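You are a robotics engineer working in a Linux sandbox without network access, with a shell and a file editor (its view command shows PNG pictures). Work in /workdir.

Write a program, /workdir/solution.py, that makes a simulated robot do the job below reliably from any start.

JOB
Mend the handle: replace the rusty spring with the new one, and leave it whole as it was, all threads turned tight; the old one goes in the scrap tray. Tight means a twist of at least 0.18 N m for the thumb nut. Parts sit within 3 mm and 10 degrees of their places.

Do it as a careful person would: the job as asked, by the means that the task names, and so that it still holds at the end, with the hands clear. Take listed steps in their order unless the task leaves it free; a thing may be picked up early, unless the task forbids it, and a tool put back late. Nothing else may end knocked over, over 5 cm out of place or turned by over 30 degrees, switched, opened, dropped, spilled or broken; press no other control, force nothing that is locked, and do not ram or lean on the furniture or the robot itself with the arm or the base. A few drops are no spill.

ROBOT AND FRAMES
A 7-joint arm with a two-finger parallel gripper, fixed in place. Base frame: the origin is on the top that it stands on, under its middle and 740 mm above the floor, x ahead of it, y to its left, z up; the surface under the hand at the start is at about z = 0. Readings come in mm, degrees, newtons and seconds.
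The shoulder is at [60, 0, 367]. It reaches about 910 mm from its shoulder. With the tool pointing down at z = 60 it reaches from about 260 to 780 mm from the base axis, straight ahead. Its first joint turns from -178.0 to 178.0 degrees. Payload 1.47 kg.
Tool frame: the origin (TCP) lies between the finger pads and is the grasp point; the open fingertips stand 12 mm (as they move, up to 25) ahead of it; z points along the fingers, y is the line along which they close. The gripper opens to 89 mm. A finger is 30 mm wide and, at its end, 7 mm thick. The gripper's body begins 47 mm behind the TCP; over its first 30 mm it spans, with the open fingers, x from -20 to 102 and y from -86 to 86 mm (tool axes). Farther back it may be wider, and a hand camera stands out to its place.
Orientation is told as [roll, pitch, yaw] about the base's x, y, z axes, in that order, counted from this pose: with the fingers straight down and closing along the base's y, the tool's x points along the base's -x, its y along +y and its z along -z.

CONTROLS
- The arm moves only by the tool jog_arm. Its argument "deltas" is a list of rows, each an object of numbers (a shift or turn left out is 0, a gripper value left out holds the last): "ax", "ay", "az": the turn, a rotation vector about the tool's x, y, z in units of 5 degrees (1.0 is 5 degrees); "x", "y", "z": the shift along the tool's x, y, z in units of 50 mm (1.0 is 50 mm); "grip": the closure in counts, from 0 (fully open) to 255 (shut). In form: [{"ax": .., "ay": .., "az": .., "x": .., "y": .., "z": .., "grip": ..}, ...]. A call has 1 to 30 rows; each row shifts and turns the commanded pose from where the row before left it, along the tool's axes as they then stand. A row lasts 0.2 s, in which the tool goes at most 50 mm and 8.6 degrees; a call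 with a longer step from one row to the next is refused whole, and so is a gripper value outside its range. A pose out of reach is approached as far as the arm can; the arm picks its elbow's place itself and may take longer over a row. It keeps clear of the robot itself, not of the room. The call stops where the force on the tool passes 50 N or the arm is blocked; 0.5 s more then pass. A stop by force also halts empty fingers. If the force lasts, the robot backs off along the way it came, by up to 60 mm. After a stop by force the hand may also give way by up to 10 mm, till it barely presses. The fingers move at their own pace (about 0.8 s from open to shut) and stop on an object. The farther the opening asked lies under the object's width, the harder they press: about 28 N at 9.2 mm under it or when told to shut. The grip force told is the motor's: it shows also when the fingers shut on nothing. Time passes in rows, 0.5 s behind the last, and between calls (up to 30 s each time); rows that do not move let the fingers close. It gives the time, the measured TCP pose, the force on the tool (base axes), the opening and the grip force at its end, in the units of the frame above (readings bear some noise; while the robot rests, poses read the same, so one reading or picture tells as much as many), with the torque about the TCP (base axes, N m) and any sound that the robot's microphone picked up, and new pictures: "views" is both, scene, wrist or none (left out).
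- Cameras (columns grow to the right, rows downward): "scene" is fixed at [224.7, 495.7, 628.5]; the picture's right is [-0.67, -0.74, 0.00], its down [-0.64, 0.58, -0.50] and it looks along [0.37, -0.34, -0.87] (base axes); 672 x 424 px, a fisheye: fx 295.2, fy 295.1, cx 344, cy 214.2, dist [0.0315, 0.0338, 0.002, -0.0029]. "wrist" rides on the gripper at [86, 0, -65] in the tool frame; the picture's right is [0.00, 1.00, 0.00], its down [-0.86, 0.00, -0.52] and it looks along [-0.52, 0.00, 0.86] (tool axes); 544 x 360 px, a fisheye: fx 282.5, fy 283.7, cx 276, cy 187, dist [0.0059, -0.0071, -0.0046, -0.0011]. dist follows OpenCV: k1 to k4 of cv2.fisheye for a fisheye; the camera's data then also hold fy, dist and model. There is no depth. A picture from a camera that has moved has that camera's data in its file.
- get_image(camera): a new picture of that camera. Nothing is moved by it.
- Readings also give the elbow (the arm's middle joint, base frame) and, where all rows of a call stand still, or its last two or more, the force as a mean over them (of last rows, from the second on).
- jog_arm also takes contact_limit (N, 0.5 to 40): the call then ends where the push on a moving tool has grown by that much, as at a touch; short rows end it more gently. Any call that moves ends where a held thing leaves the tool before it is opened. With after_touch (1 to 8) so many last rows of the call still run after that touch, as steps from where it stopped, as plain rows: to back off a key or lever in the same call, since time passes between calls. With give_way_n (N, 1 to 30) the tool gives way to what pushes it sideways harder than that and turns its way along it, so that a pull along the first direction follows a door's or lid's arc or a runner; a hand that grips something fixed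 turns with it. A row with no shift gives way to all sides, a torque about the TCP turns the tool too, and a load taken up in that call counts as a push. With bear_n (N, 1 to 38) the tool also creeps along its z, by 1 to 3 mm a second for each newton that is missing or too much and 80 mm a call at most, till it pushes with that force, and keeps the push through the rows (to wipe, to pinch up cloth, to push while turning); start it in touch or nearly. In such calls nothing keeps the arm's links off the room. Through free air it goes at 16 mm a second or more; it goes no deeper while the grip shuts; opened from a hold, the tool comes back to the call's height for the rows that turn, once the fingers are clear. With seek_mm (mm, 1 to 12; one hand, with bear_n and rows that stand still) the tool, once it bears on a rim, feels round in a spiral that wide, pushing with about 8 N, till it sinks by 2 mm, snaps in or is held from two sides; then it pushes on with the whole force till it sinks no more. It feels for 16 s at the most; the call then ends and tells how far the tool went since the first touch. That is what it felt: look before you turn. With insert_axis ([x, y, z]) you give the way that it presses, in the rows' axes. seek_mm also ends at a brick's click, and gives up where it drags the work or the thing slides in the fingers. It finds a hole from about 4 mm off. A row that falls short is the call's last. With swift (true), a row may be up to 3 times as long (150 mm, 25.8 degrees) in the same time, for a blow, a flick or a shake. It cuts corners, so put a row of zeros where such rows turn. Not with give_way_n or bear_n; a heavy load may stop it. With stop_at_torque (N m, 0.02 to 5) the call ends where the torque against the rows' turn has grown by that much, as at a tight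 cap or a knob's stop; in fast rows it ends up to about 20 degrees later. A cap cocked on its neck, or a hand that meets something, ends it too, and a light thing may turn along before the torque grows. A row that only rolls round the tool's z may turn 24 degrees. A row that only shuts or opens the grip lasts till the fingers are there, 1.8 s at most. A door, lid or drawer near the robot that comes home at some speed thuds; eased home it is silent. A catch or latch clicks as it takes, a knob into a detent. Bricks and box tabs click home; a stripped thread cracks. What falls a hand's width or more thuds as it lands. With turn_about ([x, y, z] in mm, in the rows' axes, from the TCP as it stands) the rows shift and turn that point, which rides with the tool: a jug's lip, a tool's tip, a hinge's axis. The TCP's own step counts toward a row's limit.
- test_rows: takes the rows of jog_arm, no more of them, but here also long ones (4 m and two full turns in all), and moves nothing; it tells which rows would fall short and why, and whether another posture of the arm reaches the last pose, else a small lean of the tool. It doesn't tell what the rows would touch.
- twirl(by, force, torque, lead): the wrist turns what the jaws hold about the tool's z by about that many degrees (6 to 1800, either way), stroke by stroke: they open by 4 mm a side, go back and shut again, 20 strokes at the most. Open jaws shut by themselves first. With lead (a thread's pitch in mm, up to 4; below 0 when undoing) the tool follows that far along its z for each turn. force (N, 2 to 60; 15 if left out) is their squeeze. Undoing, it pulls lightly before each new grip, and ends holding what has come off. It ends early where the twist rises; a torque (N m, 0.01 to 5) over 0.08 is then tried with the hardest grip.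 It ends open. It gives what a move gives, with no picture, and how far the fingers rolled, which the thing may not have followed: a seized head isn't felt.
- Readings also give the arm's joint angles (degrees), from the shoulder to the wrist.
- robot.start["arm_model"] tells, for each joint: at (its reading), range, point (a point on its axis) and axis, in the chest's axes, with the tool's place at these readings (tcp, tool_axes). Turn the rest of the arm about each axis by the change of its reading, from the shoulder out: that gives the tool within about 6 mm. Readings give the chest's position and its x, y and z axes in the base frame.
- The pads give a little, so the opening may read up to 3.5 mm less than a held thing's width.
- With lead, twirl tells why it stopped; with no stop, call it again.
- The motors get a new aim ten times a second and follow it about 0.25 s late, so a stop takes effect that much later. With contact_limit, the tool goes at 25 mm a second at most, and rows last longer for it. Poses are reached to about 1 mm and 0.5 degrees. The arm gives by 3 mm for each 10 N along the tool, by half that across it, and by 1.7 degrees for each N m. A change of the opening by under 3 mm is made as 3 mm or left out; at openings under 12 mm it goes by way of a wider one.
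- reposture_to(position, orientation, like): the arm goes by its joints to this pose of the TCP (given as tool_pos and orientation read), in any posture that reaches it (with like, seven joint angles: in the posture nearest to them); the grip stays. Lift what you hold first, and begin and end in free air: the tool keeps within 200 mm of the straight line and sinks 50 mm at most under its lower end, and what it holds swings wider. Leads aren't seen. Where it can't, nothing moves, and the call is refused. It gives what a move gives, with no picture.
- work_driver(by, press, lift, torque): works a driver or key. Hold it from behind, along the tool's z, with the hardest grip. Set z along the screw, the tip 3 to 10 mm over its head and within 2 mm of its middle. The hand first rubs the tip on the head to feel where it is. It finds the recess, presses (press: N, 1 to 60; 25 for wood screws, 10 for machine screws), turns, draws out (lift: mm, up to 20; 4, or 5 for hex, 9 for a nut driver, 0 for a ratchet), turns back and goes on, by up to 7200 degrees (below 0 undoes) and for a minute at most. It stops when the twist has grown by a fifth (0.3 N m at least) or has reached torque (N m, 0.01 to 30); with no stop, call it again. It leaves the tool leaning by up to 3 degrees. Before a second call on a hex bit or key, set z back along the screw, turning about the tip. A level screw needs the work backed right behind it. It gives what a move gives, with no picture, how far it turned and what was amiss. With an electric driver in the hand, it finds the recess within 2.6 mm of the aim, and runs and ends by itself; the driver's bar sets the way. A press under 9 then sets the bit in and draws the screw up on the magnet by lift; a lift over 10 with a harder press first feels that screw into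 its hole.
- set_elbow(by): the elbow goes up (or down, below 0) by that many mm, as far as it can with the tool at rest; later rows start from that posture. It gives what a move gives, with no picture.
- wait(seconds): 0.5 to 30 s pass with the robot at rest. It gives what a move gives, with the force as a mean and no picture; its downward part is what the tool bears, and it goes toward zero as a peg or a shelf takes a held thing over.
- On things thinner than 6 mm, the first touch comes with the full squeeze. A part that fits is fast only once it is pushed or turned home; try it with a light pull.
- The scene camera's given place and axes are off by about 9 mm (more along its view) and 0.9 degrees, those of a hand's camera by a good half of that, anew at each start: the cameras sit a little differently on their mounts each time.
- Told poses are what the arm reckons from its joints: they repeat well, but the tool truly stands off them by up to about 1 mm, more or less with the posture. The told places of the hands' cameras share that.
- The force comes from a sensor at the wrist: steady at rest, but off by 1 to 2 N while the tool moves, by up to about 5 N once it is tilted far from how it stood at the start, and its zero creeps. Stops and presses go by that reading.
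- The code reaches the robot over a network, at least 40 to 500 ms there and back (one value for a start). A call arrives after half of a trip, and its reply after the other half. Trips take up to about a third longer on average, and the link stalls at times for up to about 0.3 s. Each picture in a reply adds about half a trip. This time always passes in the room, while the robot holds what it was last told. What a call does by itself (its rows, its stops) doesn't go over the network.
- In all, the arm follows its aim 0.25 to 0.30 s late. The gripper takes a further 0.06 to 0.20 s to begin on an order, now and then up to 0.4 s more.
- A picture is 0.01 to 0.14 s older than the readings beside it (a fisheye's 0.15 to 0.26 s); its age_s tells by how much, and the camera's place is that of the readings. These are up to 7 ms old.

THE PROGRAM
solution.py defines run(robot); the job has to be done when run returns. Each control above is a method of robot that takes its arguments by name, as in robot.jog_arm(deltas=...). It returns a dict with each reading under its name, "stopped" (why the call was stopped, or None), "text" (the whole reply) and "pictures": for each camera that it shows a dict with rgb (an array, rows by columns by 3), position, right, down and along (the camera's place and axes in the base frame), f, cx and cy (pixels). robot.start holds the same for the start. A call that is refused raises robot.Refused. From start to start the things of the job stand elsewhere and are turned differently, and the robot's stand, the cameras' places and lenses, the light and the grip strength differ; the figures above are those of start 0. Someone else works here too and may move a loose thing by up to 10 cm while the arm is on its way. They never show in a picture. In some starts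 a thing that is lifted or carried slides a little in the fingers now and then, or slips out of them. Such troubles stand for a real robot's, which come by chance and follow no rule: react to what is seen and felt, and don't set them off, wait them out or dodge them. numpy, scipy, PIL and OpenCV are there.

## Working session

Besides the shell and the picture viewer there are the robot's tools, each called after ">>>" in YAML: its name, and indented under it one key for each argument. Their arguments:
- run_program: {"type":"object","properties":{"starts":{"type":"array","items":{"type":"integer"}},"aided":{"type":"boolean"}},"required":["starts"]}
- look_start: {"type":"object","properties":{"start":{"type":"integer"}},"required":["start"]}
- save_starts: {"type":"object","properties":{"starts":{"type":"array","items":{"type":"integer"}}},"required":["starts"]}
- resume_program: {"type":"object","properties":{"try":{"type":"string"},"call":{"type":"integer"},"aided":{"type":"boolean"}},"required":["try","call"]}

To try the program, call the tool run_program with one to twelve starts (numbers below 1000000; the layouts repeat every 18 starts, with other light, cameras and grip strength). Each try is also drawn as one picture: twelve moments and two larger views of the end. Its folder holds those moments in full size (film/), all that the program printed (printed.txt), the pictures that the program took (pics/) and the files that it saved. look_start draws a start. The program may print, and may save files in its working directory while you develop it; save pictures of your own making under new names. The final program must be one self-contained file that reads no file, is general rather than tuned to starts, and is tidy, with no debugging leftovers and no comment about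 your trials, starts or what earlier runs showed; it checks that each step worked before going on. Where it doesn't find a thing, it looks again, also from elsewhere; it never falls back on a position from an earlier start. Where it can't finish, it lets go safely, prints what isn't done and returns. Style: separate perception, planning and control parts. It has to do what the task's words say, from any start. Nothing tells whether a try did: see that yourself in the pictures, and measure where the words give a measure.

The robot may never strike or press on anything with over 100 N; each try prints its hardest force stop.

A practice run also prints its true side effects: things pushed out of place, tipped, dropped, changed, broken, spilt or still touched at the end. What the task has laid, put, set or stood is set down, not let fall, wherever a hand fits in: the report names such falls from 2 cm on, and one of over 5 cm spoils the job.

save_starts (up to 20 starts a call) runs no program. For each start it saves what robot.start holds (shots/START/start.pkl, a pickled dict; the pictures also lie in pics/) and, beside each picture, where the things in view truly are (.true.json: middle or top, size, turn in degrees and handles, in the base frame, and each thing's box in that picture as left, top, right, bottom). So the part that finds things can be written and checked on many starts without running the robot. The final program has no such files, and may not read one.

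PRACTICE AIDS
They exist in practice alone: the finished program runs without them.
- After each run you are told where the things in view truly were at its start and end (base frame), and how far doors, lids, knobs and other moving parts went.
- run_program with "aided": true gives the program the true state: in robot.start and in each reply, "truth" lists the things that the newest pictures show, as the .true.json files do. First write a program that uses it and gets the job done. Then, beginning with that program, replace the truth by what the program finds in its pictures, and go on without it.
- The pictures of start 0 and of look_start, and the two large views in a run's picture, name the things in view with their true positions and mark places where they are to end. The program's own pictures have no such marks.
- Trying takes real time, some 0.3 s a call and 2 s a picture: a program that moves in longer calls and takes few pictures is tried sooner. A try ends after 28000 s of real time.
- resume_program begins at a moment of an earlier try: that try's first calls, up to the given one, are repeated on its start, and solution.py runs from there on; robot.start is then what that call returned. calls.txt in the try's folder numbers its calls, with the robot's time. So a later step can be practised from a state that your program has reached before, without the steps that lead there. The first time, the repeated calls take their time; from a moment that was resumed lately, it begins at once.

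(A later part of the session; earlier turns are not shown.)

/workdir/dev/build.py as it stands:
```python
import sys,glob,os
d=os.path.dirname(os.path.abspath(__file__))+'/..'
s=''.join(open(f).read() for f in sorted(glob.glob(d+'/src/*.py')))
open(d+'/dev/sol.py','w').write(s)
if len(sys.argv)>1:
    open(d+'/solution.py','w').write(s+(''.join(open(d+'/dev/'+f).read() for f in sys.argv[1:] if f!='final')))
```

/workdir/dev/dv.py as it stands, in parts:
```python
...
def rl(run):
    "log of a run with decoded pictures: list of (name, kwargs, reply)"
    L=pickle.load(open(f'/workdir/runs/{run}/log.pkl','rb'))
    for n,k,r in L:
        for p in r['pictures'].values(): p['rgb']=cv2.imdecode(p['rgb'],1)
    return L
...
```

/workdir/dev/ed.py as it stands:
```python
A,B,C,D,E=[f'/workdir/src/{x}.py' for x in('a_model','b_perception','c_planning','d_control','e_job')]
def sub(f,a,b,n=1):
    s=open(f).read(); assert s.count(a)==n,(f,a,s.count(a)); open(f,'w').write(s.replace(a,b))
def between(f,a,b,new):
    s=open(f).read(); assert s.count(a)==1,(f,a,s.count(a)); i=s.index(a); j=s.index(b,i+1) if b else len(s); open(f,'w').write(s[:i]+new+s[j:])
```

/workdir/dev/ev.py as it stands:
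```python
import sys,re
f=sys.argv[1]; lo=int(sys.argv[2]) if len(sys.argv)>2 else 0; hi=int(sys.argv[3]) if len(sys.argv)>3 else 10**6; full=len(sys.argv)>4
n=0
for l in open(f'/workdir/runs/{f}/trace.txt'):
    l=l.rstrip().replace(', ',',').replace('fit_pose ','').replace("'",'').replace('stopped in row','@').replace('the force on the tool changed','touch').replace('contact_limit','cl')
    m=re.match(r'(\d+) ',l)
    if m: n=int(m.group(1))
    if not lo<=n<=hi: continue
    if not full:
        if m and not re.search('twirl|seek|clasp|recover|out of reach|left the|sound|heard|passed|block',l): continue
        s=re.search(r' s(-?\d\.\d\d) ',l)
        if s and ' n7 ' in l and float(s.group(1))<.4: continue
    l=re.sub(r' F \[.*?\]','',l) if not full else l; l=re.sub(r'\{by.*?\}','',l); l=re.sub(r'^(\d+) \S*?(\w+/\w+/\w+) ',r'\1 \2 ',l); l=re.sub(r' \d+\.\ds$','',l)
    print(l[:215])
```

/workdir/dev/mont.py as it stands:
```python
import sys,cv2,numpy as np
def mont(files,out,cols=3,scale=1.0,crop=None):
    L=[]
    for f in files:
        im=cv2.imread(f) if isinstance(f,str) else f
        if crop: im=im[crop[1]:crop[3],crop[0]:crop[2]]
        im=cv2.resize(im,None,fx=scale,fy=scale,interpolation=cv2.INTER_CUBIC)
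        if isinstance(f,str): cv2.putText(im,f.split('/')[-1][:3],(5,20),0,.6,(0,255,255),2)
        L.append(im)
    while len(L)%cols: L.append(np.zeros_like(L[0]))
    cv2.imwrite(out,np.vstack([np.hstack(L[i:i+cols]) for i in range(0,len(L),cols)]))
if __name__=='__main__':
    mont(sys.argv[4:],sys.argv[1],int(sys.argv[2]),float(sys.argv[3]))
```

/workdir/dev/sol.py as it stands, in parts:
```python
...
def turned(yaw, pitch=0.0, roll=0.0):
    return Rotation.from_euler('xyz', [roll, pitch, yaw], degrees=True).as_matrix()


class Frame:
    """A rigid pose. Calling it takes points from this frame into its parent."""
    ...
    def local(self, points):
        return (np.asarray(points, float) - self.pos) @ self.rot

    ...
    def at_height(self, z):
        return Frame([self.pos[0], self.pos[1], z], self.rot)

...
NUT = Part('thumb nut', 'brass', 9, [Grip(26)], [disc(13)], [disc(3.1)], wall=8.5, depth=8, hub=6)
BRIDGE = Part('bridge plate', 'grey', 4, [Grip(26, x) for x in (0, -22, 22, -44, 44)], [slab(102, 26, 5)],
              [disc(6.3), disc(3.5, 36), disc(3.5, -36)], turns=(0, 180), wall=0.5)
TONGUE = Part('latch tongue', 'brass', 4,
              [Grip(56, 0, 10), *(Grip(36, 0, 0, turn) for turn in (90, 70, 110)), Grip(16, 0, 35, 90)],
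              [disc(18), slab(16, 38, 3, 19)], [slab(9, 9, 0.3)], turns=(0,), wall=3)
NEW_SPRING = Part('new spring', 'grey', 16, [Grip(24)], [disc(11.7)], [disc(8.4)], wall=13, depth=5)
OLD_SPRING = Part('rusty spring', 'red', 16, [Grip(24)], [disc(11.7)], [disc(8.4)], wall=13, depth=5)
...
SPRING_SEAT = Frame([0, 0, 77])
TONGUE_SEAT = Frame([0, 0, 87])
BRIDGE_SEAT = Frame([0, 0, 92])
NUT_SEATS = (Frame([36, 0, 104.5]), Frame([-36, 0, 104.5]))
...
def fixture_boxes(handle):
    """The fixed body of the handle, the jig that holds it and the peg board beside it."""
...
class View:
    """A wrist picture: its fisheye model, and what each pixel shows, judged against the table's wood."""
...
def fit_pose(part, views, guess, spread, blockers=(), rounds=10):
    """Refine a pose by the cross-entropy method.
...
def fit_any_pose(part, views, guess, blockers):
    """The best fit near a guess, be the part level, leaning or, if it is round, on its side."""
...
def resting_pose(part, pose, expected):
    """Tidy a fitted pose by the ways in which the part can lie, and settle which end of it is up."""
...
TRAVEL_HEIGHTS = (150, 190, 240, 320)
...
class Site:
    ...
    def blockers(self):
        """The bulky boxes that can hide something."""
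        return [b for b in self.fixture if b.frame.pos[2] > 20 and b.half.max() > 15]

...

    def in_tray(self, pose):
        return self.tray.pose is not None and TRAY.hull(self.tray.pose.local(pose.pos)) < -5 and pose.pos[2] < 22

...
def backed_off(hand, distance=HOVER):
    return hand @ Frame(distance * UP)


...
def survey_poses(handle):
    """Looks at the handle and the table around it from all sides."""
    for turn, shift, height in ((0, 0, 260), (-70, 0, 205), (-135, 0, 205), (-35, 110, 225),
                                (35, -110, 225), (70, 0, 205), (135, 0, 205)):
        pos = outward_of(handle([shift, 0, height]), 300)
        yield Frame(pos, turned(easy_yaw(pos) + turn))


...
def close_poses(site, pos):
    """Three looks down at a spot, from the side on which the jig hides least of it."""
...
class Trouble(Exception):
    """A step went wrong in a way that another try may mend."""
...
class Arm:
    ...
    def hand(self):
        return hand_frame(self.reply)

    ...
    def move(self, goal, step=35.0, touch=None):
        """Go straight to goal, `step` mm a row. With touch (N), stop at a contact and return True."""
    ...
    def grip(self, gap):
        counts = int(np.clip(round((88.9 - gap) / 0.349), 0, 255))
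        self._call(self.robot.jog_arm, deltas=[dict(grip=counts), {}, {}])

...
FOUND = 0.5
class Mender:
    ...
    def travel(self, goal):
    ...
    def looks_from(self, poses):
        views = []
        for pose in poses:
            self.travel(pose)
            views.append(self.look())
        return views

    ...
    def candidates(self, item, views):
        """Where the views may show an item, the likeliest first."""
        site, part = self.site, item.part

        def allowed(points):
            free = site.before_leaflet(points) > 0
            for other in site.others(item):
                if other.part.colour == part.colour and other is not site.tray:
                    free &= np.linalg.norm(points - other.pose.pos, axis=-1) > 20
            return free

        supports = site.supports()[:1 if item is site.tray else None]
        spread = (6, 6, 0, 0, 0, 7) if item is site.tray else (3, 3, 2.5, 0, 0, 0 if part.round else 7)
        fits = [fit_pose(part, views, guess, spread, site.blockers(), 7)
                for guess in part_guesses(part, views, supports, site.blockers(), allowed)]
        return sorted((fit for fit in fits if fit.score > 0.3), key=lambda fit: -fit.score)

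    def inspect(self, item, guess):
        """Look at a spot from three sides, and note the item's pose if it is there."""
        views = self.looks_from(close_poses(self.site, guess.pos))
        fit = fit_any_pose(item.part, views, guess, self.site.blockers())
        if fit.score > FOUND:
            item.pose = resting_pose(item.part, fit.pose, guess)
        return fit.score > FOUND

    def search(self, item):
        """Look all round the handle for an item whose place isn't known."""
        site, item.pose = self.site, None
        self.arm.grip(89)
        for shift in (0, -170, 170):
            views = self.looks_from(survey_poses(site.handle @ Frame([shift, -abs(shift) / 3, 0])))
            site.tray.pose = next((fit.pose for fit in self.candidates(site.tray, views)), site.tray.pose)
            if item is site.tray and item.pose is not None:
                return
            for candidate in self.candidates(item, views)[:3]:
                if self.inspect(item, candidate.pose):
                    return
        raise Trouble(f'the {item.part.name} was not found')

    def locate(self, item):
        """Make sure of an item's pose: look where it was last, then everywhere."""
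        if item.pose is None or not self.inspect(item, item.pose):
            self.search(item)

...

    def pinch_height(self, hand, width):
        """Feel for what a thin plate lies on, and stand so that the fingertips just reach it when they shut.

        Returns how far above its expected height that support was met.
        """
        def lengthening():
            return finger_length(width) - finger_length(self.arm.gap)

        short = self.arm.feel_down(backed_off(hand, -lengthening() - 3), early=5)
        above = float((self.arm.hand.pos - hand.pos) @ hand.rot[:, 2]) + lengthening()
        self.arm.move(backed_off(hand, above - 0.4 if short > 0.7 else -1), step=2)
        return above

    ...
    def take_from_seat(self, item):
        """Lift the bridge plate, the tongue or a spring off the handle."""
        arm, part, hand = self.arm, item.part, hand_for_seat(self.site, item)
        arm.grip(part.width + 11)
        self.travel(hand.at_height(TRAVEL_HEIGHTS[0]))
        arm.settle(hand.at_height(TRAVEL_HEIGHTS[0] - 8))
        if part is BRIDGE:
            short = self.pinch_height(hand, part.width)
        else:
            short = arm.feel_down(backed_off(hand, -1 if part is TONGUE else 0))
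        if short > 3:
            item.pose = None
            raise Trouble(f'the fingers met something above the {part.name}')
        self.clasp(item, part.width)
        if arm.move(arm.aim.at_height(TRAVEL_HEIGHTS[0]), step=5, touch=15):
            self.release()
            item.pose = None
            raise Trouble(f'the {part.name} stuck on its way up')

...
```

```bash
cd /workdir; python3 dev/ev.py 016_start19 68 80 full; python3 dev/ev.py 016_start27 | grep -v 'n7\|twirl' | head -70; grep -n "take_from_seat" runs/014_start19/trace.txt | head -14 | cut -c1-220
```

```text
68 take/take_from_seat/grip t582 [519.2,-21.8,72.2] [-0.1,0.3,179.9] F [0.8,0.0,-0.7] g 38.4 j [9,27,-10,130,12,23,-12]
69 take_from_seat/travel/move t584 [518.7,-22.3,149.5] [-0.1,0.3,179.9] F [0.8,0.0,-0.8] g 38.4 j [12,15,-14,131,7,34,-8]
70 take_from_seat/travel/move t586 [341.3,-183.3,150.2] [-0.4,-0.1,-179.6] F [0.8,0.0,-0.7] g 38.4 j [-5,-5,-29,156,-4,28,-31]
71 take_from_seat/settle/move t586 [340.7,-183.6,142.3] [0.1,0.0,-179.6] F [0.6,0.2,-0.7] g 38.4 j [-5,-3,-29,156,-4,26,-31]
72 take_from_seat/settle/move t587 [340.3,-182.5,142.1] [0.1,0.0,-179.6] F [0.8,0.0,-0.5] g 38.4 j [-5,-3,-29,157,-4,26,-31]
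73 pinch_height/feel_down/move t589 [340.4,-183.1,122.4] [0.1,0.0,179.9] F [0.7,0.1,-0.6] g 38.4 j [-4,2,-28,157,2,22,-34] {cl: 6}
74 pinch_height/feel_down/move t591 [340.7,-183.1,112.2] [0.1,0.0,-179.7] F [0.8,0.1,1.0] g 38.4 j [-4,4,-27,157,6,20,-37] {cl: 3}
75 take_from_seat/pinch_height/move t592 [340.4,-183.1,112.0] [0.1,0.0,-179.7] F [1.3,-0.1,0.9] g 38.4 j [-4,4,-27,157,6,20,-37]
76 take_from_seat/clasp/grip t593 [340.2,-180.6,113.2] [0.0,0.0,-179.6] F [0.9,5.4,4.4] g 30.0 j [-4,4,-27,157,5,20,-37]
77 recover/grip t595 [340.3,-180.5,113.2] [0.2,0.0,-179.7] F [0.6,0.0,-0.6] g 37.6 j [-4,4,-28,157,5,20,-36]
78 recover/move t598 [339.8,-183.0,149.0] [-0.2,-0.1,-179.8] F [0.6,-0.1,-0.7] g 37.6 j [-5,-5,-29,156,-5,28,-30] {cl: 20}
79 recover/move t598 [340.0,-183.3,150.2] [-0.2,-0.2,-179.8] F [0.7,-0.1,-0.6] g 37.6 j [-6,-5,-29,156,-5,28,-30] {cl: 20}
80 take_off/search/grip t600 [340.0,-183.3,150.2] [-0.2,-0.2,-179.8] F [0.6,-0.1,-0.7] g 88.4 j [-6,-5,-29,156,-5,28,-30]
   # spot_handle None
   # spot_handle None
   # spot_handle ([191.8,-285.1,0.0],[180.0,0.0,0.0])
   # calibrate_mount [-0.95,-1.45,1.87,-0.54,-0.01,-0.47] 340
   # spot_handle ([190.2,-282.5,0.0],[180.0,0.0,0.0])
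   # measure_handle ([189.9,-283.2,0.0],[179.9,0.0,0.0])
   # adjust_mount [-1.31,-1.47,1.37,-0.55,0.04,-0.47] 664/664
   # thumb nut n3 ([153.9,-283.1,104.3],[179.9,0.0,0.0]) d[0.0,-0.0,-0.2] s0.91
   # thumb nut n3 ([225.9,-283.1,104.3],[179.9,0.0,0.0]) d[0.1,0.1,-0.2] s0.93
   # measure_handle ([189.9,-283.1,0.0],[180.0,0.0,0.0])
40 unscrew/clasp/grip t263 [154.4,-283.3,132.1] [-0.2,0.0,-48.9] g 26.6 j [-2,-22,-79,161,-45,32,-170]
   # plan_set_down ([290.1,-183.1,27.5],[180.0,0.0,0.0])
61 unscrew/clasp/grip t488 [225.8,-282.7,133.1] [0.1,-0.2,-90.4] g 26.6 j [-28,-2,-32,158,-3,24,-147]
   # plan_set_down ([349.9,-343.1,27.6],[180.0,0.0,0.0])
78 take_from_seat/clasp/grip t518 [190.2,-283.4,114.2] [0.2,0.1,180.0] g 25.9 j [-26,0,-40,162,-1,18,-65]
   # plan_set_down ([430.2,-83.5,24.2],[-180.0,0.1,0.2])
90 take_from_seat/clasp/grip t543 [190.3,-293.2,106.0] [0.1,0.0,180.0] g 55.9 j [-27,4,-37,159,8,17,-72]
   # plan_set_down ([-117.0,-290.4,21.0],[135.0,0.0,0.1])
103 take_from_seat/clasp/grip t570 [190.4,-283.3,96.8] [0.0,0.0,179.8] g 24.1 j [-20,6,-41,161,15,15,-76]
   # plan_set_down ([396.1,-248.2,31.8],[180.0,0.0,0.0])
   # scrap tray n1 ([395.0,-248.5,12.0],[-177.3,0.0,0.0]) d[-1.6,-1.1,0.0] s0.88
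   # scrap tray n1 ([261.3,-245.5,12.0],[-41.1,0.0,0.0]) d[-3.4,-1.2,0.0] s0.19
   # scrap tray n1 ([262.2,-259.9,12.0],[-131.4,0.0,0.0]) d[-2.4,-0.6,0.0] s0.20
   # rusty spring n3 ([397.4,-248.3,11.8],[179.4,0.5,0.3]) d[-0.1,0.0,0.0] s0.63
   # new spring n3 ([27.9,-338.1,8.4],[179.8,-0.7,-4.0]) d[0.1,0.0,-0.1] s0.79
   # plan_grasp (([27.9,-338.1,28.2],[69.3,0.0,0.0]),40)
   # new spring n1 ([28.4,-338.1,8.0],[-80.7,0.0,0.0]) d[0.5,0.0,0.0] s0.85
132 pick_up/clasp/grip t628 [28.4,-338.3,28.2] [0.1,0.3,69.4] g 21.8 j [49,-29,-157,147,-62,12,63]
   # new spring n1 ([190.5,-284.2,130.1],[29.4,0.2,0.1]) d[0.9,0.2,0.0] s0.72
   # new spring n3 ([189.9,-283.5,76.6],[180.0,0.0,0.0]) d[0.0,-0.4,-0.4] s0.63
   # latch tongue n3 ([-110.0,-283.9,2.6],[135.4,0.6,-0.2]) d[-0.1,0.0,-0.2] s0.91
   # plan_grasp (([-117.1,-291.0,21.8],[135.4,0.0,0.0]),72)
   # latch tongue n1 ([-110.1,-283.6,2.0],[135.2,0.0,0.0]) d[-0.1,0.4,0.0] s1.02
164 pick_up/clasp/grip t686 [-117.2,-290.4,22.0] [0.0,-0.1,135.5] g 55.9 j [22,-31,-155,146,-66,14,-27]
   # latch tongue n1 ([188.9,-282.9,129.4],[-178.7,0.0,0.1]) d[-0.6,0.3,0.0] s0.99
   # latch tongue n3 ([190.3,-283.3,87.1],[179.3,0.0,0.0]) d[0.4,-0.2,0.1] s0.90
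   # bridge plate n3 ([430.5,-83.9,2.4],[-179.8,-0.7,-1.6]) d[0.1,0.0,0.2] s0.87
   # plan_grasp (([430.5,-83.9,25.1],[-179.8,0.0,0.0]),42)
   # bridge plate n1 ([430.1,-84.3,2.0],[-179.8,0.0,0.0]) d[-0.4,-0.3,0.0] s0.92
198 pick_up/clasp/grip t745 [429.8,-83.7,25.2] [0.2,-0.1,-179.9] g 25.9 j [-6,28,-4,145,13,8,-23]
   # bridge plate n1 ([188.9,-281.9,127.0],[179.7,0.1,-0.1]) d[-0.6,0.3,0.0] s0.77
   # bridge plate n3 ([190.1,-282.7,92.4],[179.7,0.0,0.0]) d[0.2,0.4,0.4] s0.66
   # thumb nut n3 ([290.6,-182.9,11.0],[-179.5,-3.1,-1.5]) d[-0.0,-0.0,0.0] s0.90
   # plan_grasp (([290.6,-182.9,27.6],[139.1,0.0,0.0]),42)
   # thumb nut n1 ([290.8,-183.0,10.5],[-25.9,0.0,0.0]) d[0.2,-0.1,0.0] s0.95
227 pick_up/clasp/grip t798 [290.8,-183.3,27.9] [0.1,0.3,139.1] g 26.6 j [-34,22,3,160,28,-3,-19]
   # thumb nut n1 ([152.6,-283.4,132.4],[14.8,0.5,0.3]) d[-0.7,-0.4,0.0] s0.97
   # thumb nut n3 ([154.1,-283.3,104.8],[180.0,0.0,0.0]) d[0.2,-0.2,0.3] s0.86
   # thumb nut n3 ([349.6,-342.8,10.8],[179.5,-3.2,-0.9]) d[-0.0,0.0,-0.1] s0.90
   # plan_grasp (([349.6,-342.8,27.6],[134.0,0.0,0.0]),42)
   # thumb nut n1 ([349.5,-342.7,10.5],[-16.0,0.0,0.0]) d[-0.1,0.1,0.0] s0.94
264 pick_up/clasp/grip t1010 [349.7,-342.0,27.4] [0.2,0.2,133.9] g 26.6 j [-29,35,-17,130,31,18,-26]
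   # thumb nut n1 ([225.6,-282.6,132.9],[30.0,-0.3,0.4]) d[-0.4,0.4,0.0] s0.94
   # thumb nut n3 ([225.9,-283.2,104.4],[180.0,0.0,0.0]) d[-0.1,-0.1,-0.1] s0.89
80:61 take_off/take/take_from_seat/grip t484 [499.6, -2.8, 73.1] [-0.2, -0.4, -179.9] F [0.6, 0.0, -0.3] g 38.0 j [9, 25, -8, 134, 10, 22, -8]  
81:62 take_off/take/take_from_seat/travel/move t485 [499.7, -2.0, 150.7] [-0.2, -0.1, -179.9] F [0.8, -0.2, 0.0] g 38.0 j [11, 12, -11, 135, 5, 33, -4]  
82:63 take_off/take/take_from_seat/travel/move t487 [339.6, -182.0, 149.7] [-0.2, -0.1, 179.9] F [0.6, -0.2, -0.4] g 38.0 j [-7, -5, -27, 156, -5, 28, -30]  
83:64 take_off/take/take_from_seat/travel/move t488 [339.7, -182.8, 149.7] [0.4, 0.1, 179.9] F [0.4, -0.1, -0.3] g 38.0 j [-7, -5, -27, 157, -6, 28, -29]  
84:65 take_off/take/take_from_seat/settle/move t489 [340.3, -182.6, 142.0] [0.3, 0.0, 179.9] F [0.4, 0.0, -0.3] g 38.0 j [-7, -3, -27, 157, -4, 26, -30]  
85:66 take_off/take/take_from_seat/feel_down/move t491 [340.0, -182.2, 120.0] [-0.1, -0.2, 179.9] F [0.4, 0.1, -0.3] g 38.0 j [-6, 2, -27, 157, 2, 22, -35] {'contact_limit': 6} 
86:67 take_off/take/take_from_seat/feel_down/move t493 [341.1, -182.5, 112.6] [0.0, -0.1, 179.9] F [0.6, 0.0, 0.8] g 38.0 j [-6, 4, -26, 157, 5, 20, -37] {'contact_limit': 3} stopped in row 6: the force on the tool chang
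87:68 take_off/take/take_from_seat/move t494 [339.2, -182.6, 113.8] [-0.1, 0.1, -179.8] F [0.7, -0.3, -0.2] g 38.0 j [-6, 4, -26, 157, 5, 20, -37]  
88:69 take_off/take/take_from_seat/clasp/grip t495 [340.2, -182.1, 114.1] [-0.1, 0.1, -179.8] F [0.3, 0.0, 1.4] g 26.0 j [-6, 4, -26, 157, 5, 20, -37]  
89:70 take_off/take/take_from_seat/move t497 [339.3, -182.4, 150.0] [-0.1, 0.1, -179.8] F [0.5, 0.0, -1.0] g 26.0 j [-7, -5, -27, 157, -5, 28, -30] {'contact_limit': 15} 
96:76 take_off/take/take_from_seat/grip t509 [380.3, 37.4, 69.7] [-0.1, 0.1, -179.8] F [0.5, 0.0, -0.2] g 67.2 j [14, 12, -6, 158, 8, 9, 0]  
97:77 take_off/take/take_from_seat/travel/move t512 [340.4, -192.8, 152.0] [0.0, -0.1, -179.9] F [0.7, 0.0, -0.2] g 67.2 j [-8, -4, -27, 155, -4, 29, -32]  
98:78 take_off/take/take_from_seat/settle/move t512 [340.2, -192.2, 142.0] [0.1, -0.3, -179.8] F [0.7, -0.1, 0.0] g 67.2 j [-8, -2, -27, 156, -3, 26, -33]  
99:79 take_off/take/take_from_seat/feel_down/move t514 [340.3, -192.0, 112.1] [0.2, 0.1, 180.0] F [0.4, 0.2, -0.4] g 67.2 j [-8, 5, -25, 156, 6, 20, -39] {'contact_limit': 6} 
```

View /workdir/runs/016_start19/film.png

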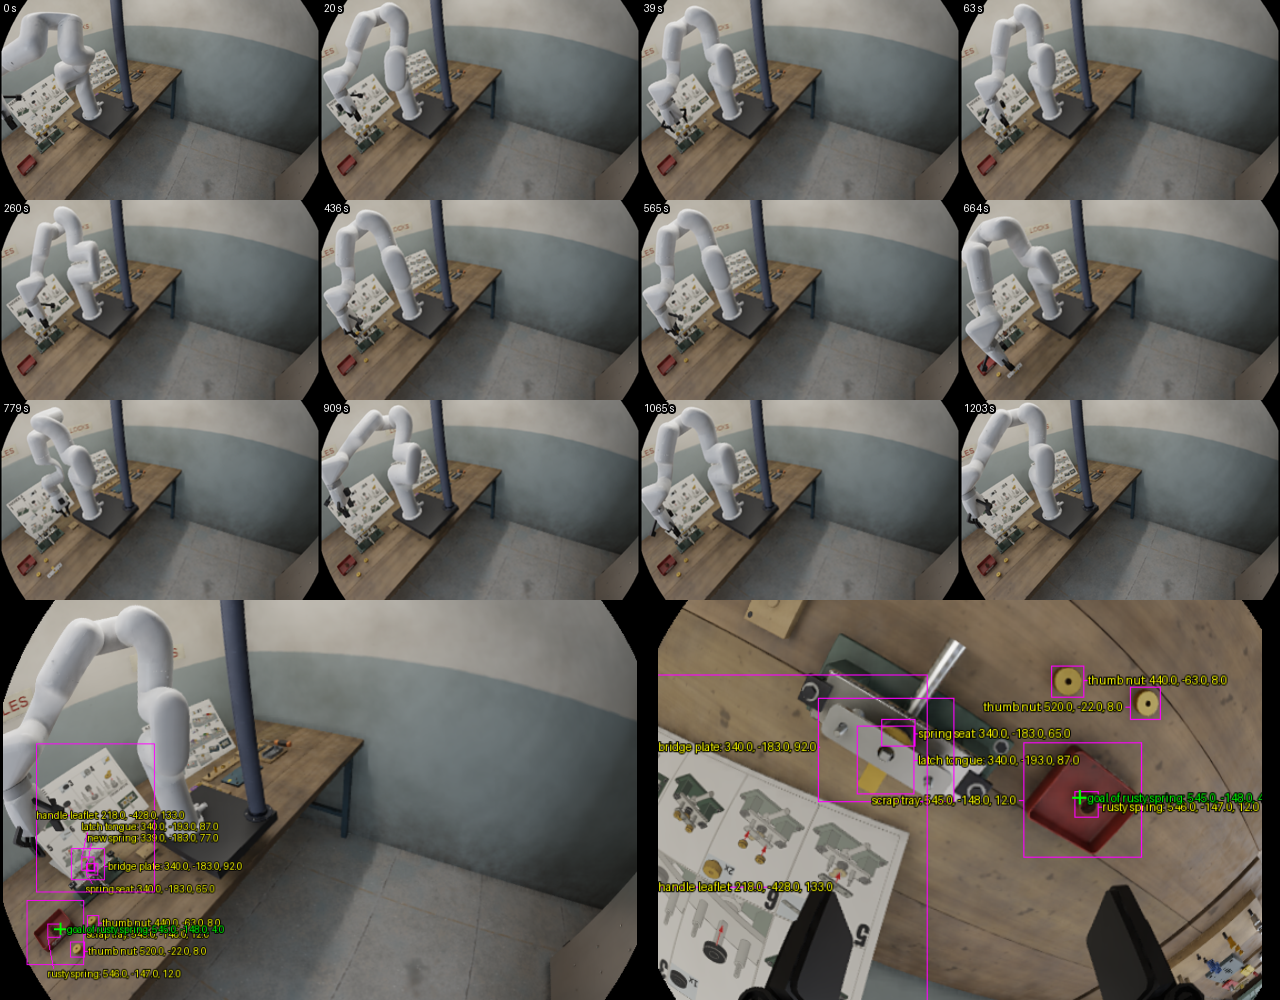

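```bash
cd /workdir/dev; cat > t12.py <<'EOF'
from dv import *
import re,sys
run=sys.argv[1]
L=rl(run); tr=open(f'../runs/{run}/trace.txt').read()
mount=np.array(eval(re.findall(r'adjust_mount (\[.*?\])',tr)[-1]))
hp=eval(re.findall(r'measure_handle (\(.*\))',tr)[-1]); H=Frame(hp[0],turned(hp[1][0]))
idx=[int(m) for m in re.findall(r'^(\d+) \S*fit_in_seat/look ',tr,re.M)]
fx=fixture_boxes(H); bl=[b for b in fx if b.frame.pos[2] > 20 and b.half.max() > 15]
for i in range(0,len(idx),3):
    V=[View(L[j][2],mount) for j in idx[i:i+3]]
    print(idx[i])
    for part,seat in ((NEW_SPRING,SPRING_SEAT),(OLD_SPRING,SPRING_SEAT),(TONGUE,TONGUE_SEAT),(BRIDGE,BRIDGE_SEAT),(NUT,NUT_SEATS[0]),(NUT,NUT_SEATS[1])):
        s=H@seat
        f=fit_pose(part,V,s,(1.5,1.5,1.5,0,0,0 if part.round else 3),fx if 'spring' in part.name else ())
        g=fit_any_pose(part,V,s,bl)
        print('   %-13s seat %.2f'%(part.name,f.score),f.pose.pos-s.pos,' any %.2f'%g.score,g.pose.pos-s.pos,round(g.pose.tilt))
EOF
python3 t12.py 016_start27
```

```text
146
   new spring    seat 0.63 [ 0.  -0.4 -0.4]  any 0.59 [-0.1 -0.6 -0. ] 3
   rusty spring  seat 0.15 [ 0.1 -0.4 -0.2]  any 0.15 [ 0.2 -0.5 -1.4] 17
   latch tongue  seat 0.11 [ 0.3 -0.1 -0.3]  any 0.13 [ 1.9  5.6 -1.7] 34
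   bridge plate  seat 0.28 [ 0.2  3.  -1. ]  any 0.35 [ 1.2  4.1 -5.3] 45
   thumb nut     seat 0.09 [ 0.6 -0.6 -0.4]  any 0.12 [-1.2  4.6 -2.2] 38
   thumb nut     seat 0.08 [-0.4  1.5 -0. ]  any 0.11 [-1.5  3.6  3.1] 92
178
   new spring    seat 0.17 [ 4.7  0.9 -2.4]  any 0.26 [5.  3.8 0.4] 96
   rusty spring  seat 0.08 [ 1.2  0.1 -0.3]  any 0.12 [ 5.2  0.6 -3.6] 4
   latch tongue  seat 0.90 [ 0.4 -0.2  0.1]  any 0.90 [ 0.4 -0.2  0.3] 2
   bridge plate  seat 0.24 [-1.1  3.  -1.2]  any 0.27 [-4.9  9.8  2.9] 6
   thumb nut     seat 0.09 [ 0.4 -0.4 -0.8]  any 0.13 [-1.5  3.8 -2.7] 38
   thumb nut     seat 0.11 [-1.   0.3  0.4]  any 0.24 [-15.2   0.6   3.8] 7
210
   new spring    seat 0.18 [-1.1  3.1 -1.4]  any 0.33 [ 3.  -3.   7.2] 36
   rusty spring  seat 0.07 [0.3 0.3 0.1]  any 0.10 [-0.6  1.3  0.2] 93
   latch tongue  seat 0.49 [ 0.6 -0.   0.3]  any 0.49 [ 0.7 -0.1  0.6] 1
   bridge plate  seat 0.66 [0.2 0.4 0.4]  any 0.70 [0.5 0.4 0.3] 1
   thumb nut     seat 0.07 [ 0.1 -0.8 -0.7]  any 0.13 [-0.5  4.4 -2.1] 41
   thumb nut     seat 0.06 [-0.1  1.2 -0.1]  any 0.11 [-4.9 -1.8  5. ] 91
246
   new spring    seat 0.10 [-0.3 -0.4  0.2]  any 0.30 [ 1.8 -4.1  5.2] 38
   rusty spring  seat 0.07 [ 0.7  0.3 -0. ]  any 0.10 [0.9 3.6 1.7] 93
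   latch tongue  seat 0.49 [ 0.5 -0.3  0.3]  any 0.49 [ 0.7 -0.3  1.2] 3
   bridge plate  seat 0.55 [0.2 0.1 0.2]  any 0.62 [0.4 0.1 0.2] 1
   thumb nut     seat 0.86 [ 0.2 -0.2  0.3]  any 0.87 [ 0.2 -0.2  0.3] 2
   thumb nut     seat 0.06 [-0.5  1.3  0.3]  any 0.11 [-4.8 -2.1  5.5] 90
282
   new spring    seat 0.15 [0.8 2.  0.7]  any 0.37 [ 4.2 -2.2  8.2] 37
   rusty spring  seat 0.08 [ 1.   0.2 -0.2]  any 0.12 [ 5.  -1.4  3.2] 91
   latch tongue  seat 0.51 [ 0.4 -0.1  0.4]  any 0.51 [ 0.7 -0.2  1.3] 2
   bridge plate  seat 0.47 [0.  0.3 0.1]  any 0.54 [-0.1  0.4  0.3] 1
   thumb nut     seat 0.86 [ 0.1 -0.   0.4]  any 0.86 [ 0.1 -0.   0.4] 1
   thumb nut     seat 0.89 [-0.  -0.1 -0.1]  any 0.91 [-0.1 -0.   0.2] 4
```

```bash
cd /workdir/dev; cat > e1.py <<'EOF'
from ed import *
sub(C,'''    def in_tray(self, pose):''','''    def fits(self, part, pose):
        """Whether a part could lie like this without cutting into the jig."""
        rim = pose(part.rim[part.outer])
        inside = np.any([(np.abs(b.frame.local(rim)) < b.half - [2, 2, 0]).all(1) for b in self.fixture], 0)
        return inside.mean() < 0.12

    def in_tray(self, pose):''')
sub(E,'''        return sorted((fit for fit in fits if fit.score > 0.3), key=lambda fit: -fit.score)''',
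'''        return sorted((fit for fit in fits if fit.score > 0.3 and site.fits(part, fit.pose)), key=lambda fit: -fit.score)''')
between(E,'    def inspect(','    def locate(','''    def inspect(self, item, guess):
        """Look at a spot from three sides, and note the item's pose if it is there."""
        views = self.looks_from(close_poses(self.site, guess.pos))
        fit = fit_any_pose(item.part, views, guess, self.site.blockers())
        found = fit.score > FOUND and self.site.fits(item.part, fit.pose)
        if found:
            item.pose = resting_pose(item.part, fit.pose, guess)
        return found

    def search(self, item):
        """Look for an item whose place isn't known: in its seat, then all round the handle."""
        site, item.pose = self.site, None
        self.arm.grip(89)
        if item.seat and self.inspect(item, item.seat):
            return
        for shift in (0, -170, 170):
            views = self.looks_from(survey_poses(site.handle @ Frame([shift, -abs(shift) / 3, 0])))
            site.tray.pose = next((fit.pose for fit in self.candidates(site.tray, views)), site.tray.pose)
            if item is site.tray and item.pose is not None:
                return
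            for candidate in self.candidates(item, views)[:3]:
                if self.inspect(item, candidate.pose):
                    return
        raise Trouble(f'the {item.part.name} was not found')

''')
sub(E,'''    def pinch_height(self, hand, width):
        """Feel for what a thin plate lies on, and stand so that the fingertips just reach it when they shut.
''','''    def pinch_height(self, hand, width, margin=-0.4):
        """Feel for what a thin plate lies on, and stand so that the shut fingertips are `margin` above it.
''')
sub(E,"self.arm.move(backed_off(hand, above - 0.4 if short > 0.7 else -1), step=2)","self.arm.move(backed_off(hand, above + margin if short > 0.7 else -1), step=2)")
sub(E,'''        arm.grip(part.width + 11)
        self.travel(hand.at_height(TRAVEL_HEIGHTS[0]))''','''        arm.grip(part.width + 10)
        self.travel(hand.at_height(TRAVEL_HEIGHTS[0]))''')
sub(E,"short = self.pinch_height(hand, part.width)\n        else:","short = self.pinch_height(hand, part.width, margin=1.3)\n        else:")
EOF
python3 e1.py; cd ..; python3 dev/build.py rec.py; cd dev; python3 -c "import sol"
```

```text
(no output)
```

>>> run_program:
  starts: [19,22,26,28,29,30,33,35,42,21]
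  aided: true

```text
start 19: the program ran to its end; ended at 1150 s after 274 calls; force stops 0; side effects: none; picture: runs/017_start19/film.png
truly, at the start (base frame, mm): spring seat middle [340.0, -183.0, 65.0], turned 180.0 degrees; new spring middle [168.0, -247.0, 8.0], turned -31.0 degrees; latch tongue middle [340.0, -193.0, 87.0], turned 180.0 degrees; bridge plate middle [340.0, -183.0, 92.0], turned -180.0 degrees; thumb nut middle [376.0, -183.0, 102.0], turned -180.0 degrees; thumb nut middle [304.0, -183.0, 102.0], turned -180.0 degrees; rusty spring middle [340.0, -183.0, 77.0], turned 180.0 degrees; handle scrap top [545.0, -148.0, 4.0], turned -177.0 degrees; scrap tray middle [545.0, -148.0, 12.0], turned -177.0 degrees; handle leaflet middle [218.0, -428.0, 133.0], turned -170.0 degrees
truly, at the end (base frame, mm): spring seat middle [340.0, -182.0, 65.0], turned -178.0 degrees; new spring middle [340.0, -183.0, 77.0], turned 22.0 degrees; latch tongue middle [340.0, -193.0, 87.0], turned 178.0 degrees; bridge plate middle [341.0, -183.0, 92.0], turned -180.0 degrees; thumb nut middle [376.0, -183.0, 101.0], turned -16.0 degrees; thumb nut middle [304.0, -183.0, 101.0], turned 170.0 degrees; rusty spring middle [547.0, -148.0, 12.0], turned 179.0 degrees; handle scrap top [545.0, -148.0, 4.0], turned -177.0 degrees; handle leaflet middle [218.0, -428.0, 133.0], turned -170.0 degrees; scrap tray middle [545.0, -148.0, 12.0], turned -177.0 degrees
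The handle is mended.

start 22: the program ran to its end; ended at 1306 s after 503 calls; force stops 0; side effects: none; picture: runs/017_start22/film.png
truly, at the start (base frame, mm): spring seat middle [441.0, 40.0, 65.0], turned -135.0 degrees; new spring middle [336.0, -114.0, 8.0], turned -100.0 degrees; latch tongue middle [448.0, 33.0, 87.0], turned -135.0 degrees; bridge plate middle [441.0, 40.0, 92.0], turned -135.0 degrees; thumb nut middle [466.0, 66.0, 102.0], turned -135.0 degrees; thumb nut middle [415.0, 15.0, 102.0], turned -135.0 degrees; rusty spring middle [441.0, 40.0, 77.0], turned -135.0 degrees; handle scrap top [561.0, 210.0, 4.0], turned -132.0 degrees; handle leaflet middle [568.0, -211.0, 133.0], turned -137.0 degrees
truly, at the end (base frame, mm): spring seat middle [441.0, 40.0, 65.0], turned -135.0 degrees; new spring middle [440.0, 40.0, 77.0], turned -34.0 degrees; latch tongue middle [447.0, 33.0, 87.0], turned -136.0 degrees; bridge plate middle [432.0, 138.0, 2.0], turned -121.0 degrees; thumb nut middle [643.0, 45.0, 8.0], turned 160.0 degrees; thumb nut middle [443.0, 210.0, 7.0], turned 139.0 degrees; rusty spring middle [561.0, 212.0, 12.0], turned -135.0 degrees; handle scrap top [561.0, 210.0, 4.0], turned -132.0 degrees; scrap tray middle [561.0, 210.0, 12.0], turned -132.0 degrees; handle leaflet middle [569.0, -211.0, 133.0], turned -138.0 degrees
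thumb nut: the part slipped out of the fingers
latch tongue: the fingers missed the latch tongue
bridge plate: the part slipped out of the fingers
bridge plate: the part slipped out of the fingers
bridge plate: the fingers met something beside the bridge plate
bridge plate: the fingers met something beside the bridge plate
bridge plate: the fingers met something beside the bridge plate
bridge plate: the fingers met something beside the bridge plate
bridge plate: the fingers met something beside the bridge plate
bridge plate: the fingers met something beside the bridge plate
Stopped because the fingers met something beside the bridge plate. Not done: refit the bridge plate; screw the thumb nut tight; screw the thumb nut tight.

start 26: the program ran to its end; ended at 1209 s after 282 calls; force stops 0; side effects: none; picture: runs/017_start26/film.png
truly, at the start (base frame, mm): spring seat middle [283.0, 290.0, 65.0], turned -90.0 degrees; new spring middle [354.0, 213.0, 8.0], turned 23.0 degrees; latch tongue middle [293.0, 290.0, 87.0], turned -90.0 degrees; bridge plate middle [283.0, 290.0, 92.0], turned -90.0 degrees; thumb nut middle [283.0, 326.0, 102.0], turned -90.0 degrees; thumb nut middle [283.0, 254.0, 102.0], turned -90.0 degrees; handle scrap top [248.0, 495.0, 4.0], turned -87.0 degrees; scrap tray middle [248.0, 495.0, 12.0], turned -87.0 degrees
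truly, at the end (base frame, mm): latch tongue middle [293.0, 290.0, 87.0], turned -91.0 degrees; bridge plate middle [283.0, 290.0, 92.0], turned -90.0 degrees; thumb nut middle [283.0, 326.0, 101.0], turned -111.0 degrees; thumb nut middle [283.0, 254.0, 102.0], turned -77.0 degrees; rusty spring middle [248.0, 496.0, 12.0], turned -91.0 degrees; handle scrap top [248.0, 495.0, 4.0], turned -87.0 degrees; scrap tray middle [248.0, 495.0, 12.0], turned -87.0 degrees; handle leaflet middle [566.0, 305.0, 133.0], turned -92.0 degrees
The handle is mended.

start 28: the program ran to its end; ended at 1163 s after 279 calls; force stops 0; side effects: none; picture: runs/017_start28/film.png
truly, at the start (base frame, mm): spring seat middle [490.0, -231.0, 65.0], turned -45.0 degrees; new spring middle [641.0, -326.0, 8.0], turned 127.0 degrees; latch tongue middle [497.0, -224.0, 87.0], turned -45.0 degrees; bridge plate middle [490.0, -231.0, 92.0], turned -45.0 degrees; thumb nut middle [465.0, -206.0, 102.0], turned -45.0 degrees; thumb nut middle [515.0, -257.0, 102.0], turned -45.0 degrees; handle scrap top [320.0, -111.0, 4.0], turned -42.0 degrees; scrap tray middle [320.0, -111.0, 12.0], turned -42.0 degrees
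truly, at the end (base frame, mm): spring seat middle [490.0, -231.0, 65.0], turned -45.0 degrees; latch tongue middle [497.0, -224.0, 87.0], turned -45.0 degrees; bridge plate middle [490.0, -232.0, 92.0], turned -45.0 degrees; thumb nut middle [465.0, -206.0, 101.0], turned 106.0 degrees; thumb nut middle [515.0, -257.0, 102.0], turned 118.0 degrees; rusty spring middle [320.0, -111.0, 12.0], turned -45.0 degrees; handle scrap top [320.0, -111.0, 4.0], turned -42.0 degrees; handle leaflet middle [697.0, -166.0, 133.0], turned -46.0 degrees; scrap tray middle [320.0, -111.0, 12.0], turned -42.0 degrees
The handle is mended.

start 29: the program ran to its end; ended at 1322 s after 359 calls; force stops 0; side effects: none; picture: runs/017_start29/film.png
truly, at the start (base frame, mm): spring seat middle [340.0, -183.0, 65.0], turned 180.0 degrees; new spring middle [403.0, -255.0, 8.0], turned 46.0 degrees; latch tongue middle [340.0, -193.0, 87.0], turned 180.0 degrees; bridge plate middle [340.0, -183.0, 92.0], turned -180.0 degrees; thumb nut middle [376.0, -183.0, 102.0], turned -180.0 degrees; thumb nut middle [304.0, -183.0, 102.0], turned -180.0 degrees; rusty spring middle [340.0, -183.0, 77.0], turned 180.0 degrees; handle scrap top [545.0, -148.0, 4.0], turned -177.0 degrees; scrap tray middle [545.0, -148.0, 12.0], turned -177.0 degrees
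truly, at the end (base frame, mm): spring seat middle [340.0, -184.0, 65.0], turned -180.0 degrees; new spring middle [339.0, -183.0, 77.0], turned 130.0 degrees; latch tongue middle [340.0, -193.0, 87.0], turned 179.0 degrees; bridge plate middle [340.0, -183.0, 92.0], turned 180.0 degrees; thumb nut middle [376.0, -183.0, 101.0], turned -64.0 degrees; thumb nut middle [304.0, -183.0, 102.0], turned -167.0 degrees; rusty spring middle [546.0, -148.0, 12.0], turned -180.0 degrees; handle scrap top [545.0, -148.0, 4.0], turned -177.0 degrees; handle leaflet middle [216.0, -426.0, 133.0], turned 172.0 degrees; scrap tray middle [545.0, -148.0, 12.0], turned -177.0 degrees
thumb nut: the part slipped out of the fingers
The handle is mended.

start 30: the program ran to its end; ended at 1174 s after 280 calls; force stops 0; side effects: none; picture: runs/017_start30/film.png
truly, at the start (base frame, mm): spring seat middle [240.0, -283.0, 65.0], turned 180.0 degrees; new spring middle [319.0, -219.0, 8.0], turned -108.0 degrees; latch tongue middle [240.0, -293.0, 87.0], turned 180.0 degrees; bridge plate middle [240.0, -283.0, 92.0], turned -180.0 degrees; thumb nut middle [276.0, -283.0, 102.0], turned -180.0 degrees; thumb nut middle [204.0, -283.0, 102.0], turned -180.0 degrees; handle scrap top [445.0, -248.0, 4.0], turned -177.0 degrees; handle leaflet middle [327.0, -548.0, 133.0], turned -174.0 degrees
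truly, at the end (base frame, mm): latch tongue middle [240.0, -293.0, 87.0], turned 179.0 degrees; bridge plate middle [240.0, -284.0, 92.0], turned 180.0 degrees; thumb nut middle [276.0, -283.0, 101.0], turned -153.0 degrees; thumb nut middle [204.0, -283.0, 102.0], turned 39.0 degrees; rusty spring middle [447.0, -248.0, 12.0], turned 180.0 degrees; handle scrap top [445.0, -248.0, 4.0], turned -177.0 degrees; scrap tray middle [445.0, -248.0, 12.0], turned -177.0 degrees; handle leaflet middle [327.0, -548.0, 133.0], turned -174.0 degrees
The handle is mended.

start 33: the program ran to its end; ended at 1223 s after 331 calls; force stops 0; side effects: none; picture: runs/017_start33/film.png
truly, at the start (base frame, mm): new spring middle [461.0, 60.0, 12.0], turned -46.0 degrees; latch tongue middle [377.0, 33.0, 87.0], turned -135.0 degrees; bridge plate middle [370.0, 40.0, 92.0], turned -135.0 degrees; thumb nut middle [395.0, 66.0, 102.0], turned -135.0 degrees; thumb nut middle [344.0, 15.0, 102.0], turned -135.0 degrees; handle scrap top [490.0, 210.0, 4.0], turned -132.0 degrees; scrap tray middle [490.0, 210.0, 12.0], turned -132.0 degrees; handle leaflet middle [542.0, -185.0, 133.0], turned -139.0 degrees
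truly, at the end (base frame, mm): latch tongue middle [377.0, 33.0, 87.0], turned -136.0 degrees; bridge plate middle [370.0, 41.0, 92.0], turned -135.0 degrees; thumb nut middle [395.0, 66.0, 101.0], turned -103.0 degrees; thumb nut middle [344.0, 15.0, 102.0], turned -130.0 degrees; rusty spring middle [491.0, 210.0, 12.0], turned -129.0 degrees; handle scrap top [490.0, 210.0, 4.0], turned -132.0 degrees; scrap tray middle [490.0, 210.0, 12.0], turned -132.0 degrees; handle leaflet middle [542.0, -185.0, 133.0], turned -139.0 degrees
bridge plate: the part slipped out of the fingers
The handle is mended.

start 35: the program ran to its end; ended at 1102 s after 314 calls; force stops 0; side effects: none; picture: runs/017_start35/film.png
truly, at the start (base frame, mm): spring seat middle [547.0, 217.0, 65.0], turned -135.0 degrees; new spring middle [650.0, 270.0, 12.0], turned -143.0 degrees; latch tongue middle [554.0, 210.0, 87.0], turned -135.0 degrees; bridge plate middle [547.0, 217.0, 92.0], turned -135.0 degrees; thumb nut middle [572.0, 243.0, 102.0], turned -135.0 degrees; thumb nut middle [521.0, 192.0, 102.0], turned -135.0 degrees; handle scrap top [667.0, 387.0, 4.0], turned -132.0 degrees; green lock lever middle [204.0, -51.0, 23.0], turned -135.0 degrees; blue lock lever middle [246.0, -93.0, 23.0], turned -135.0 degrees; red lock lever middle [289.0, -136.0, 23.0], turned -135.0 degrees
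truly, at the end (base frame, mm): spring seat middle [547.0, 217.0, 65.0], turned -135.0 degrees; new spring middle [650.0, 270.0, 12.0], turned -143.0 degrees; latch tongue middle [625.0, 110.0, 2.0], turned -135.0 degrees; bridge plate middle [391.0, 374.0, 2.0], turned -135.0 degrees; thumb nut middle [420.0, 259.0, 8.0], turned -136.0 degrees; thumb nut middle [503.0, 344.0, 8.0], turned 152.0 degrees; rusty spring middle [429.0, 324.0, 8.0], turned -169.0 degrees; handle scrap top [667.0, 387.0, 4.0], turned -132.0 degrees
rusty spring: the rusty spring did not get into the scrap tray
rusty spring: the rusty spring did not get into the scrap tray
rusty spring: the rusty spring did not get into the scrap tray
rusty spring: the rusty spring did not get into the scrap tray
rusty spring: the part slipped out of the fingers
rusty spring: the arm did not reach its pose
rusty spring: the arm did not reach its pose
rusty spring: the arm did not reach its pose
Stopped because the arm did not reach its pose. Not done: put the rusty spring in the scrap tray; fit the new spring; refit the latch tongue; refit the bridge plate; screw the thumb nut tight; screw the thumb nut tight.

start 42: the program ran to its end; ended at 1565 s after 403 calls; force stops 0; side effects: none; picture: runs/017_start42/film.png
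truly, at the start (base frame, mm): spring seat middle [510.0, 183.0, 65.0], turned 0.0 degrees; new spring middle [484.0, 216.0, 16.0], turned -13.0 degrees; latch tongue middle [510.0, 193.0, 87.0], turned 0.0 degrees; bridge plate middle [510.0, 183.0, 92.0], turned 0.0 degrees; thumb nut middle [474.0, 183.0, 102.0], turned 0.0 degrees; thumb nut middle [546.0, 183.0, 102.0], turned 0.0 degrees; rusty spring middle [510.0, 183.0, 77.0], turned 0.0 degrees; handle scrap top [305.0, 148.0, 4.0], turned 3.0 degrees; handle leaflet middle [515.0, 433.0, 133.0], turned -1.0 degrees; scrap tray middle [305.0, 148.0, 12.0], turned 3.0 degrees
truly, at the end (base frame, mm): spring seat middle [510.0, 183.0, 65.0], turned 0.0 degrees; new spring middle [510.0, 183.0, 77.0], turned -122.0 degrees; latch tongue middle [511.0, 193.0, 87.0], turned 0.0 degrees; bridge plate middle [510.0, 183.0, 92.0], turned 0.0 degrees; thumb nut middle [474.0, 183.0, 101.0], turned -83.0 degrees; thumb nut middle [546.0, 183.0, 102.0], turned -3.0 degrees; rusty spring middle [304.0, 147.0, 12.0], turned 0.0 degrees; handle scrap top [305.0, 148.0, 4.0], turned 3.0 degrees; handle leaflet middle [516.0, 433.0, 133.0], turned -1.0 degrees; scrap tray middle [305.0, 148.0, 12.0], turned 3.0 degrees
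thumb nut: the part slipped out of the fingers
solution.py:1637: UserWarning: Gimbal lock detected. Setting third angle to zero since it is not possible to uniquely determine all angles.
  _spy('fit_pose',lambda a,r: None if len(a)>5 and a[5]==6 or a[0] is NUT and tuple(a[3][:3])==(1.5,1.5,0) else f'{a[0].name} n{len(a[1])} {_p(r.pose)} d{np.round(r.pose.pos-a[2].pos,1).tolist()} s{r.score:.2f}')
thumb nut: the part slipped out of the fingers
The handle is mended.

start 21: the program ran to its end; ended at 1412 s after 306 calls; force stops 0; side effects: none; picture: runs/017_start21/film.png
truly, at the start (base frame, mm): spring seat middle [490.0, -283.0, 65.0], turned 180.0 degrees; new spring middle [535.0, -337.0, 8.0], turned 91.0 degrees; latch tongue middle [490.0, -293.0, 87.0], turned 180.0 degrees; bridge plate middle [490.0, -283.0, 92.0], turned -180.0 degrees; thumb nut middle [526.0, -283.0, 102.0], turned -180.0 degrees; thumb nut middle [454.0, -283.0, 102.0], turned -180.0 degrees; handle scrap top [695.0, -248.0, 4.0], turned -177.0 degrees; handle leaflet middle [466.0, -486.0, 133.0], turned 179.0 degrees; green lock lever middle [58.0, -230.0, 23.0], turned 180.0 degrees; blue lock lever middle [58.0, -290.0, 23.0], turned 180.0 degrees; red lock lever middle [58.0, -351.0, 23.0], turned -180.0 degrees
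truly, at the end (base frame, mm): spring seat middle [490.0, -283.0, 65.0], turned -180.0 degrees; latch tongue middle [490.0, -293.0, 87.0], turned 179.0 degrees; bridge plate middle [491.0, -283.0, 92.0], turned -180.0 degrees; thumb nut middle [526.0, -283.0, 101.0], turned 93.0 degrees; thumb nut middle [454.0, -283.0, 102.0], turned -176.0 degrees; rusty spring middle [695.0, -247.0, 12.0], turned 180.0 degrees; handle scrap top [695.0, -248.0, 4.0], turned -177.0 degrees; handle leaflet middle [466.0, -486.0, 133.0], turned 179.0 degrees; scrap tray middle [695.0, -248.0, 12.0], turned -177.0 degrees
The handle is mended.
```

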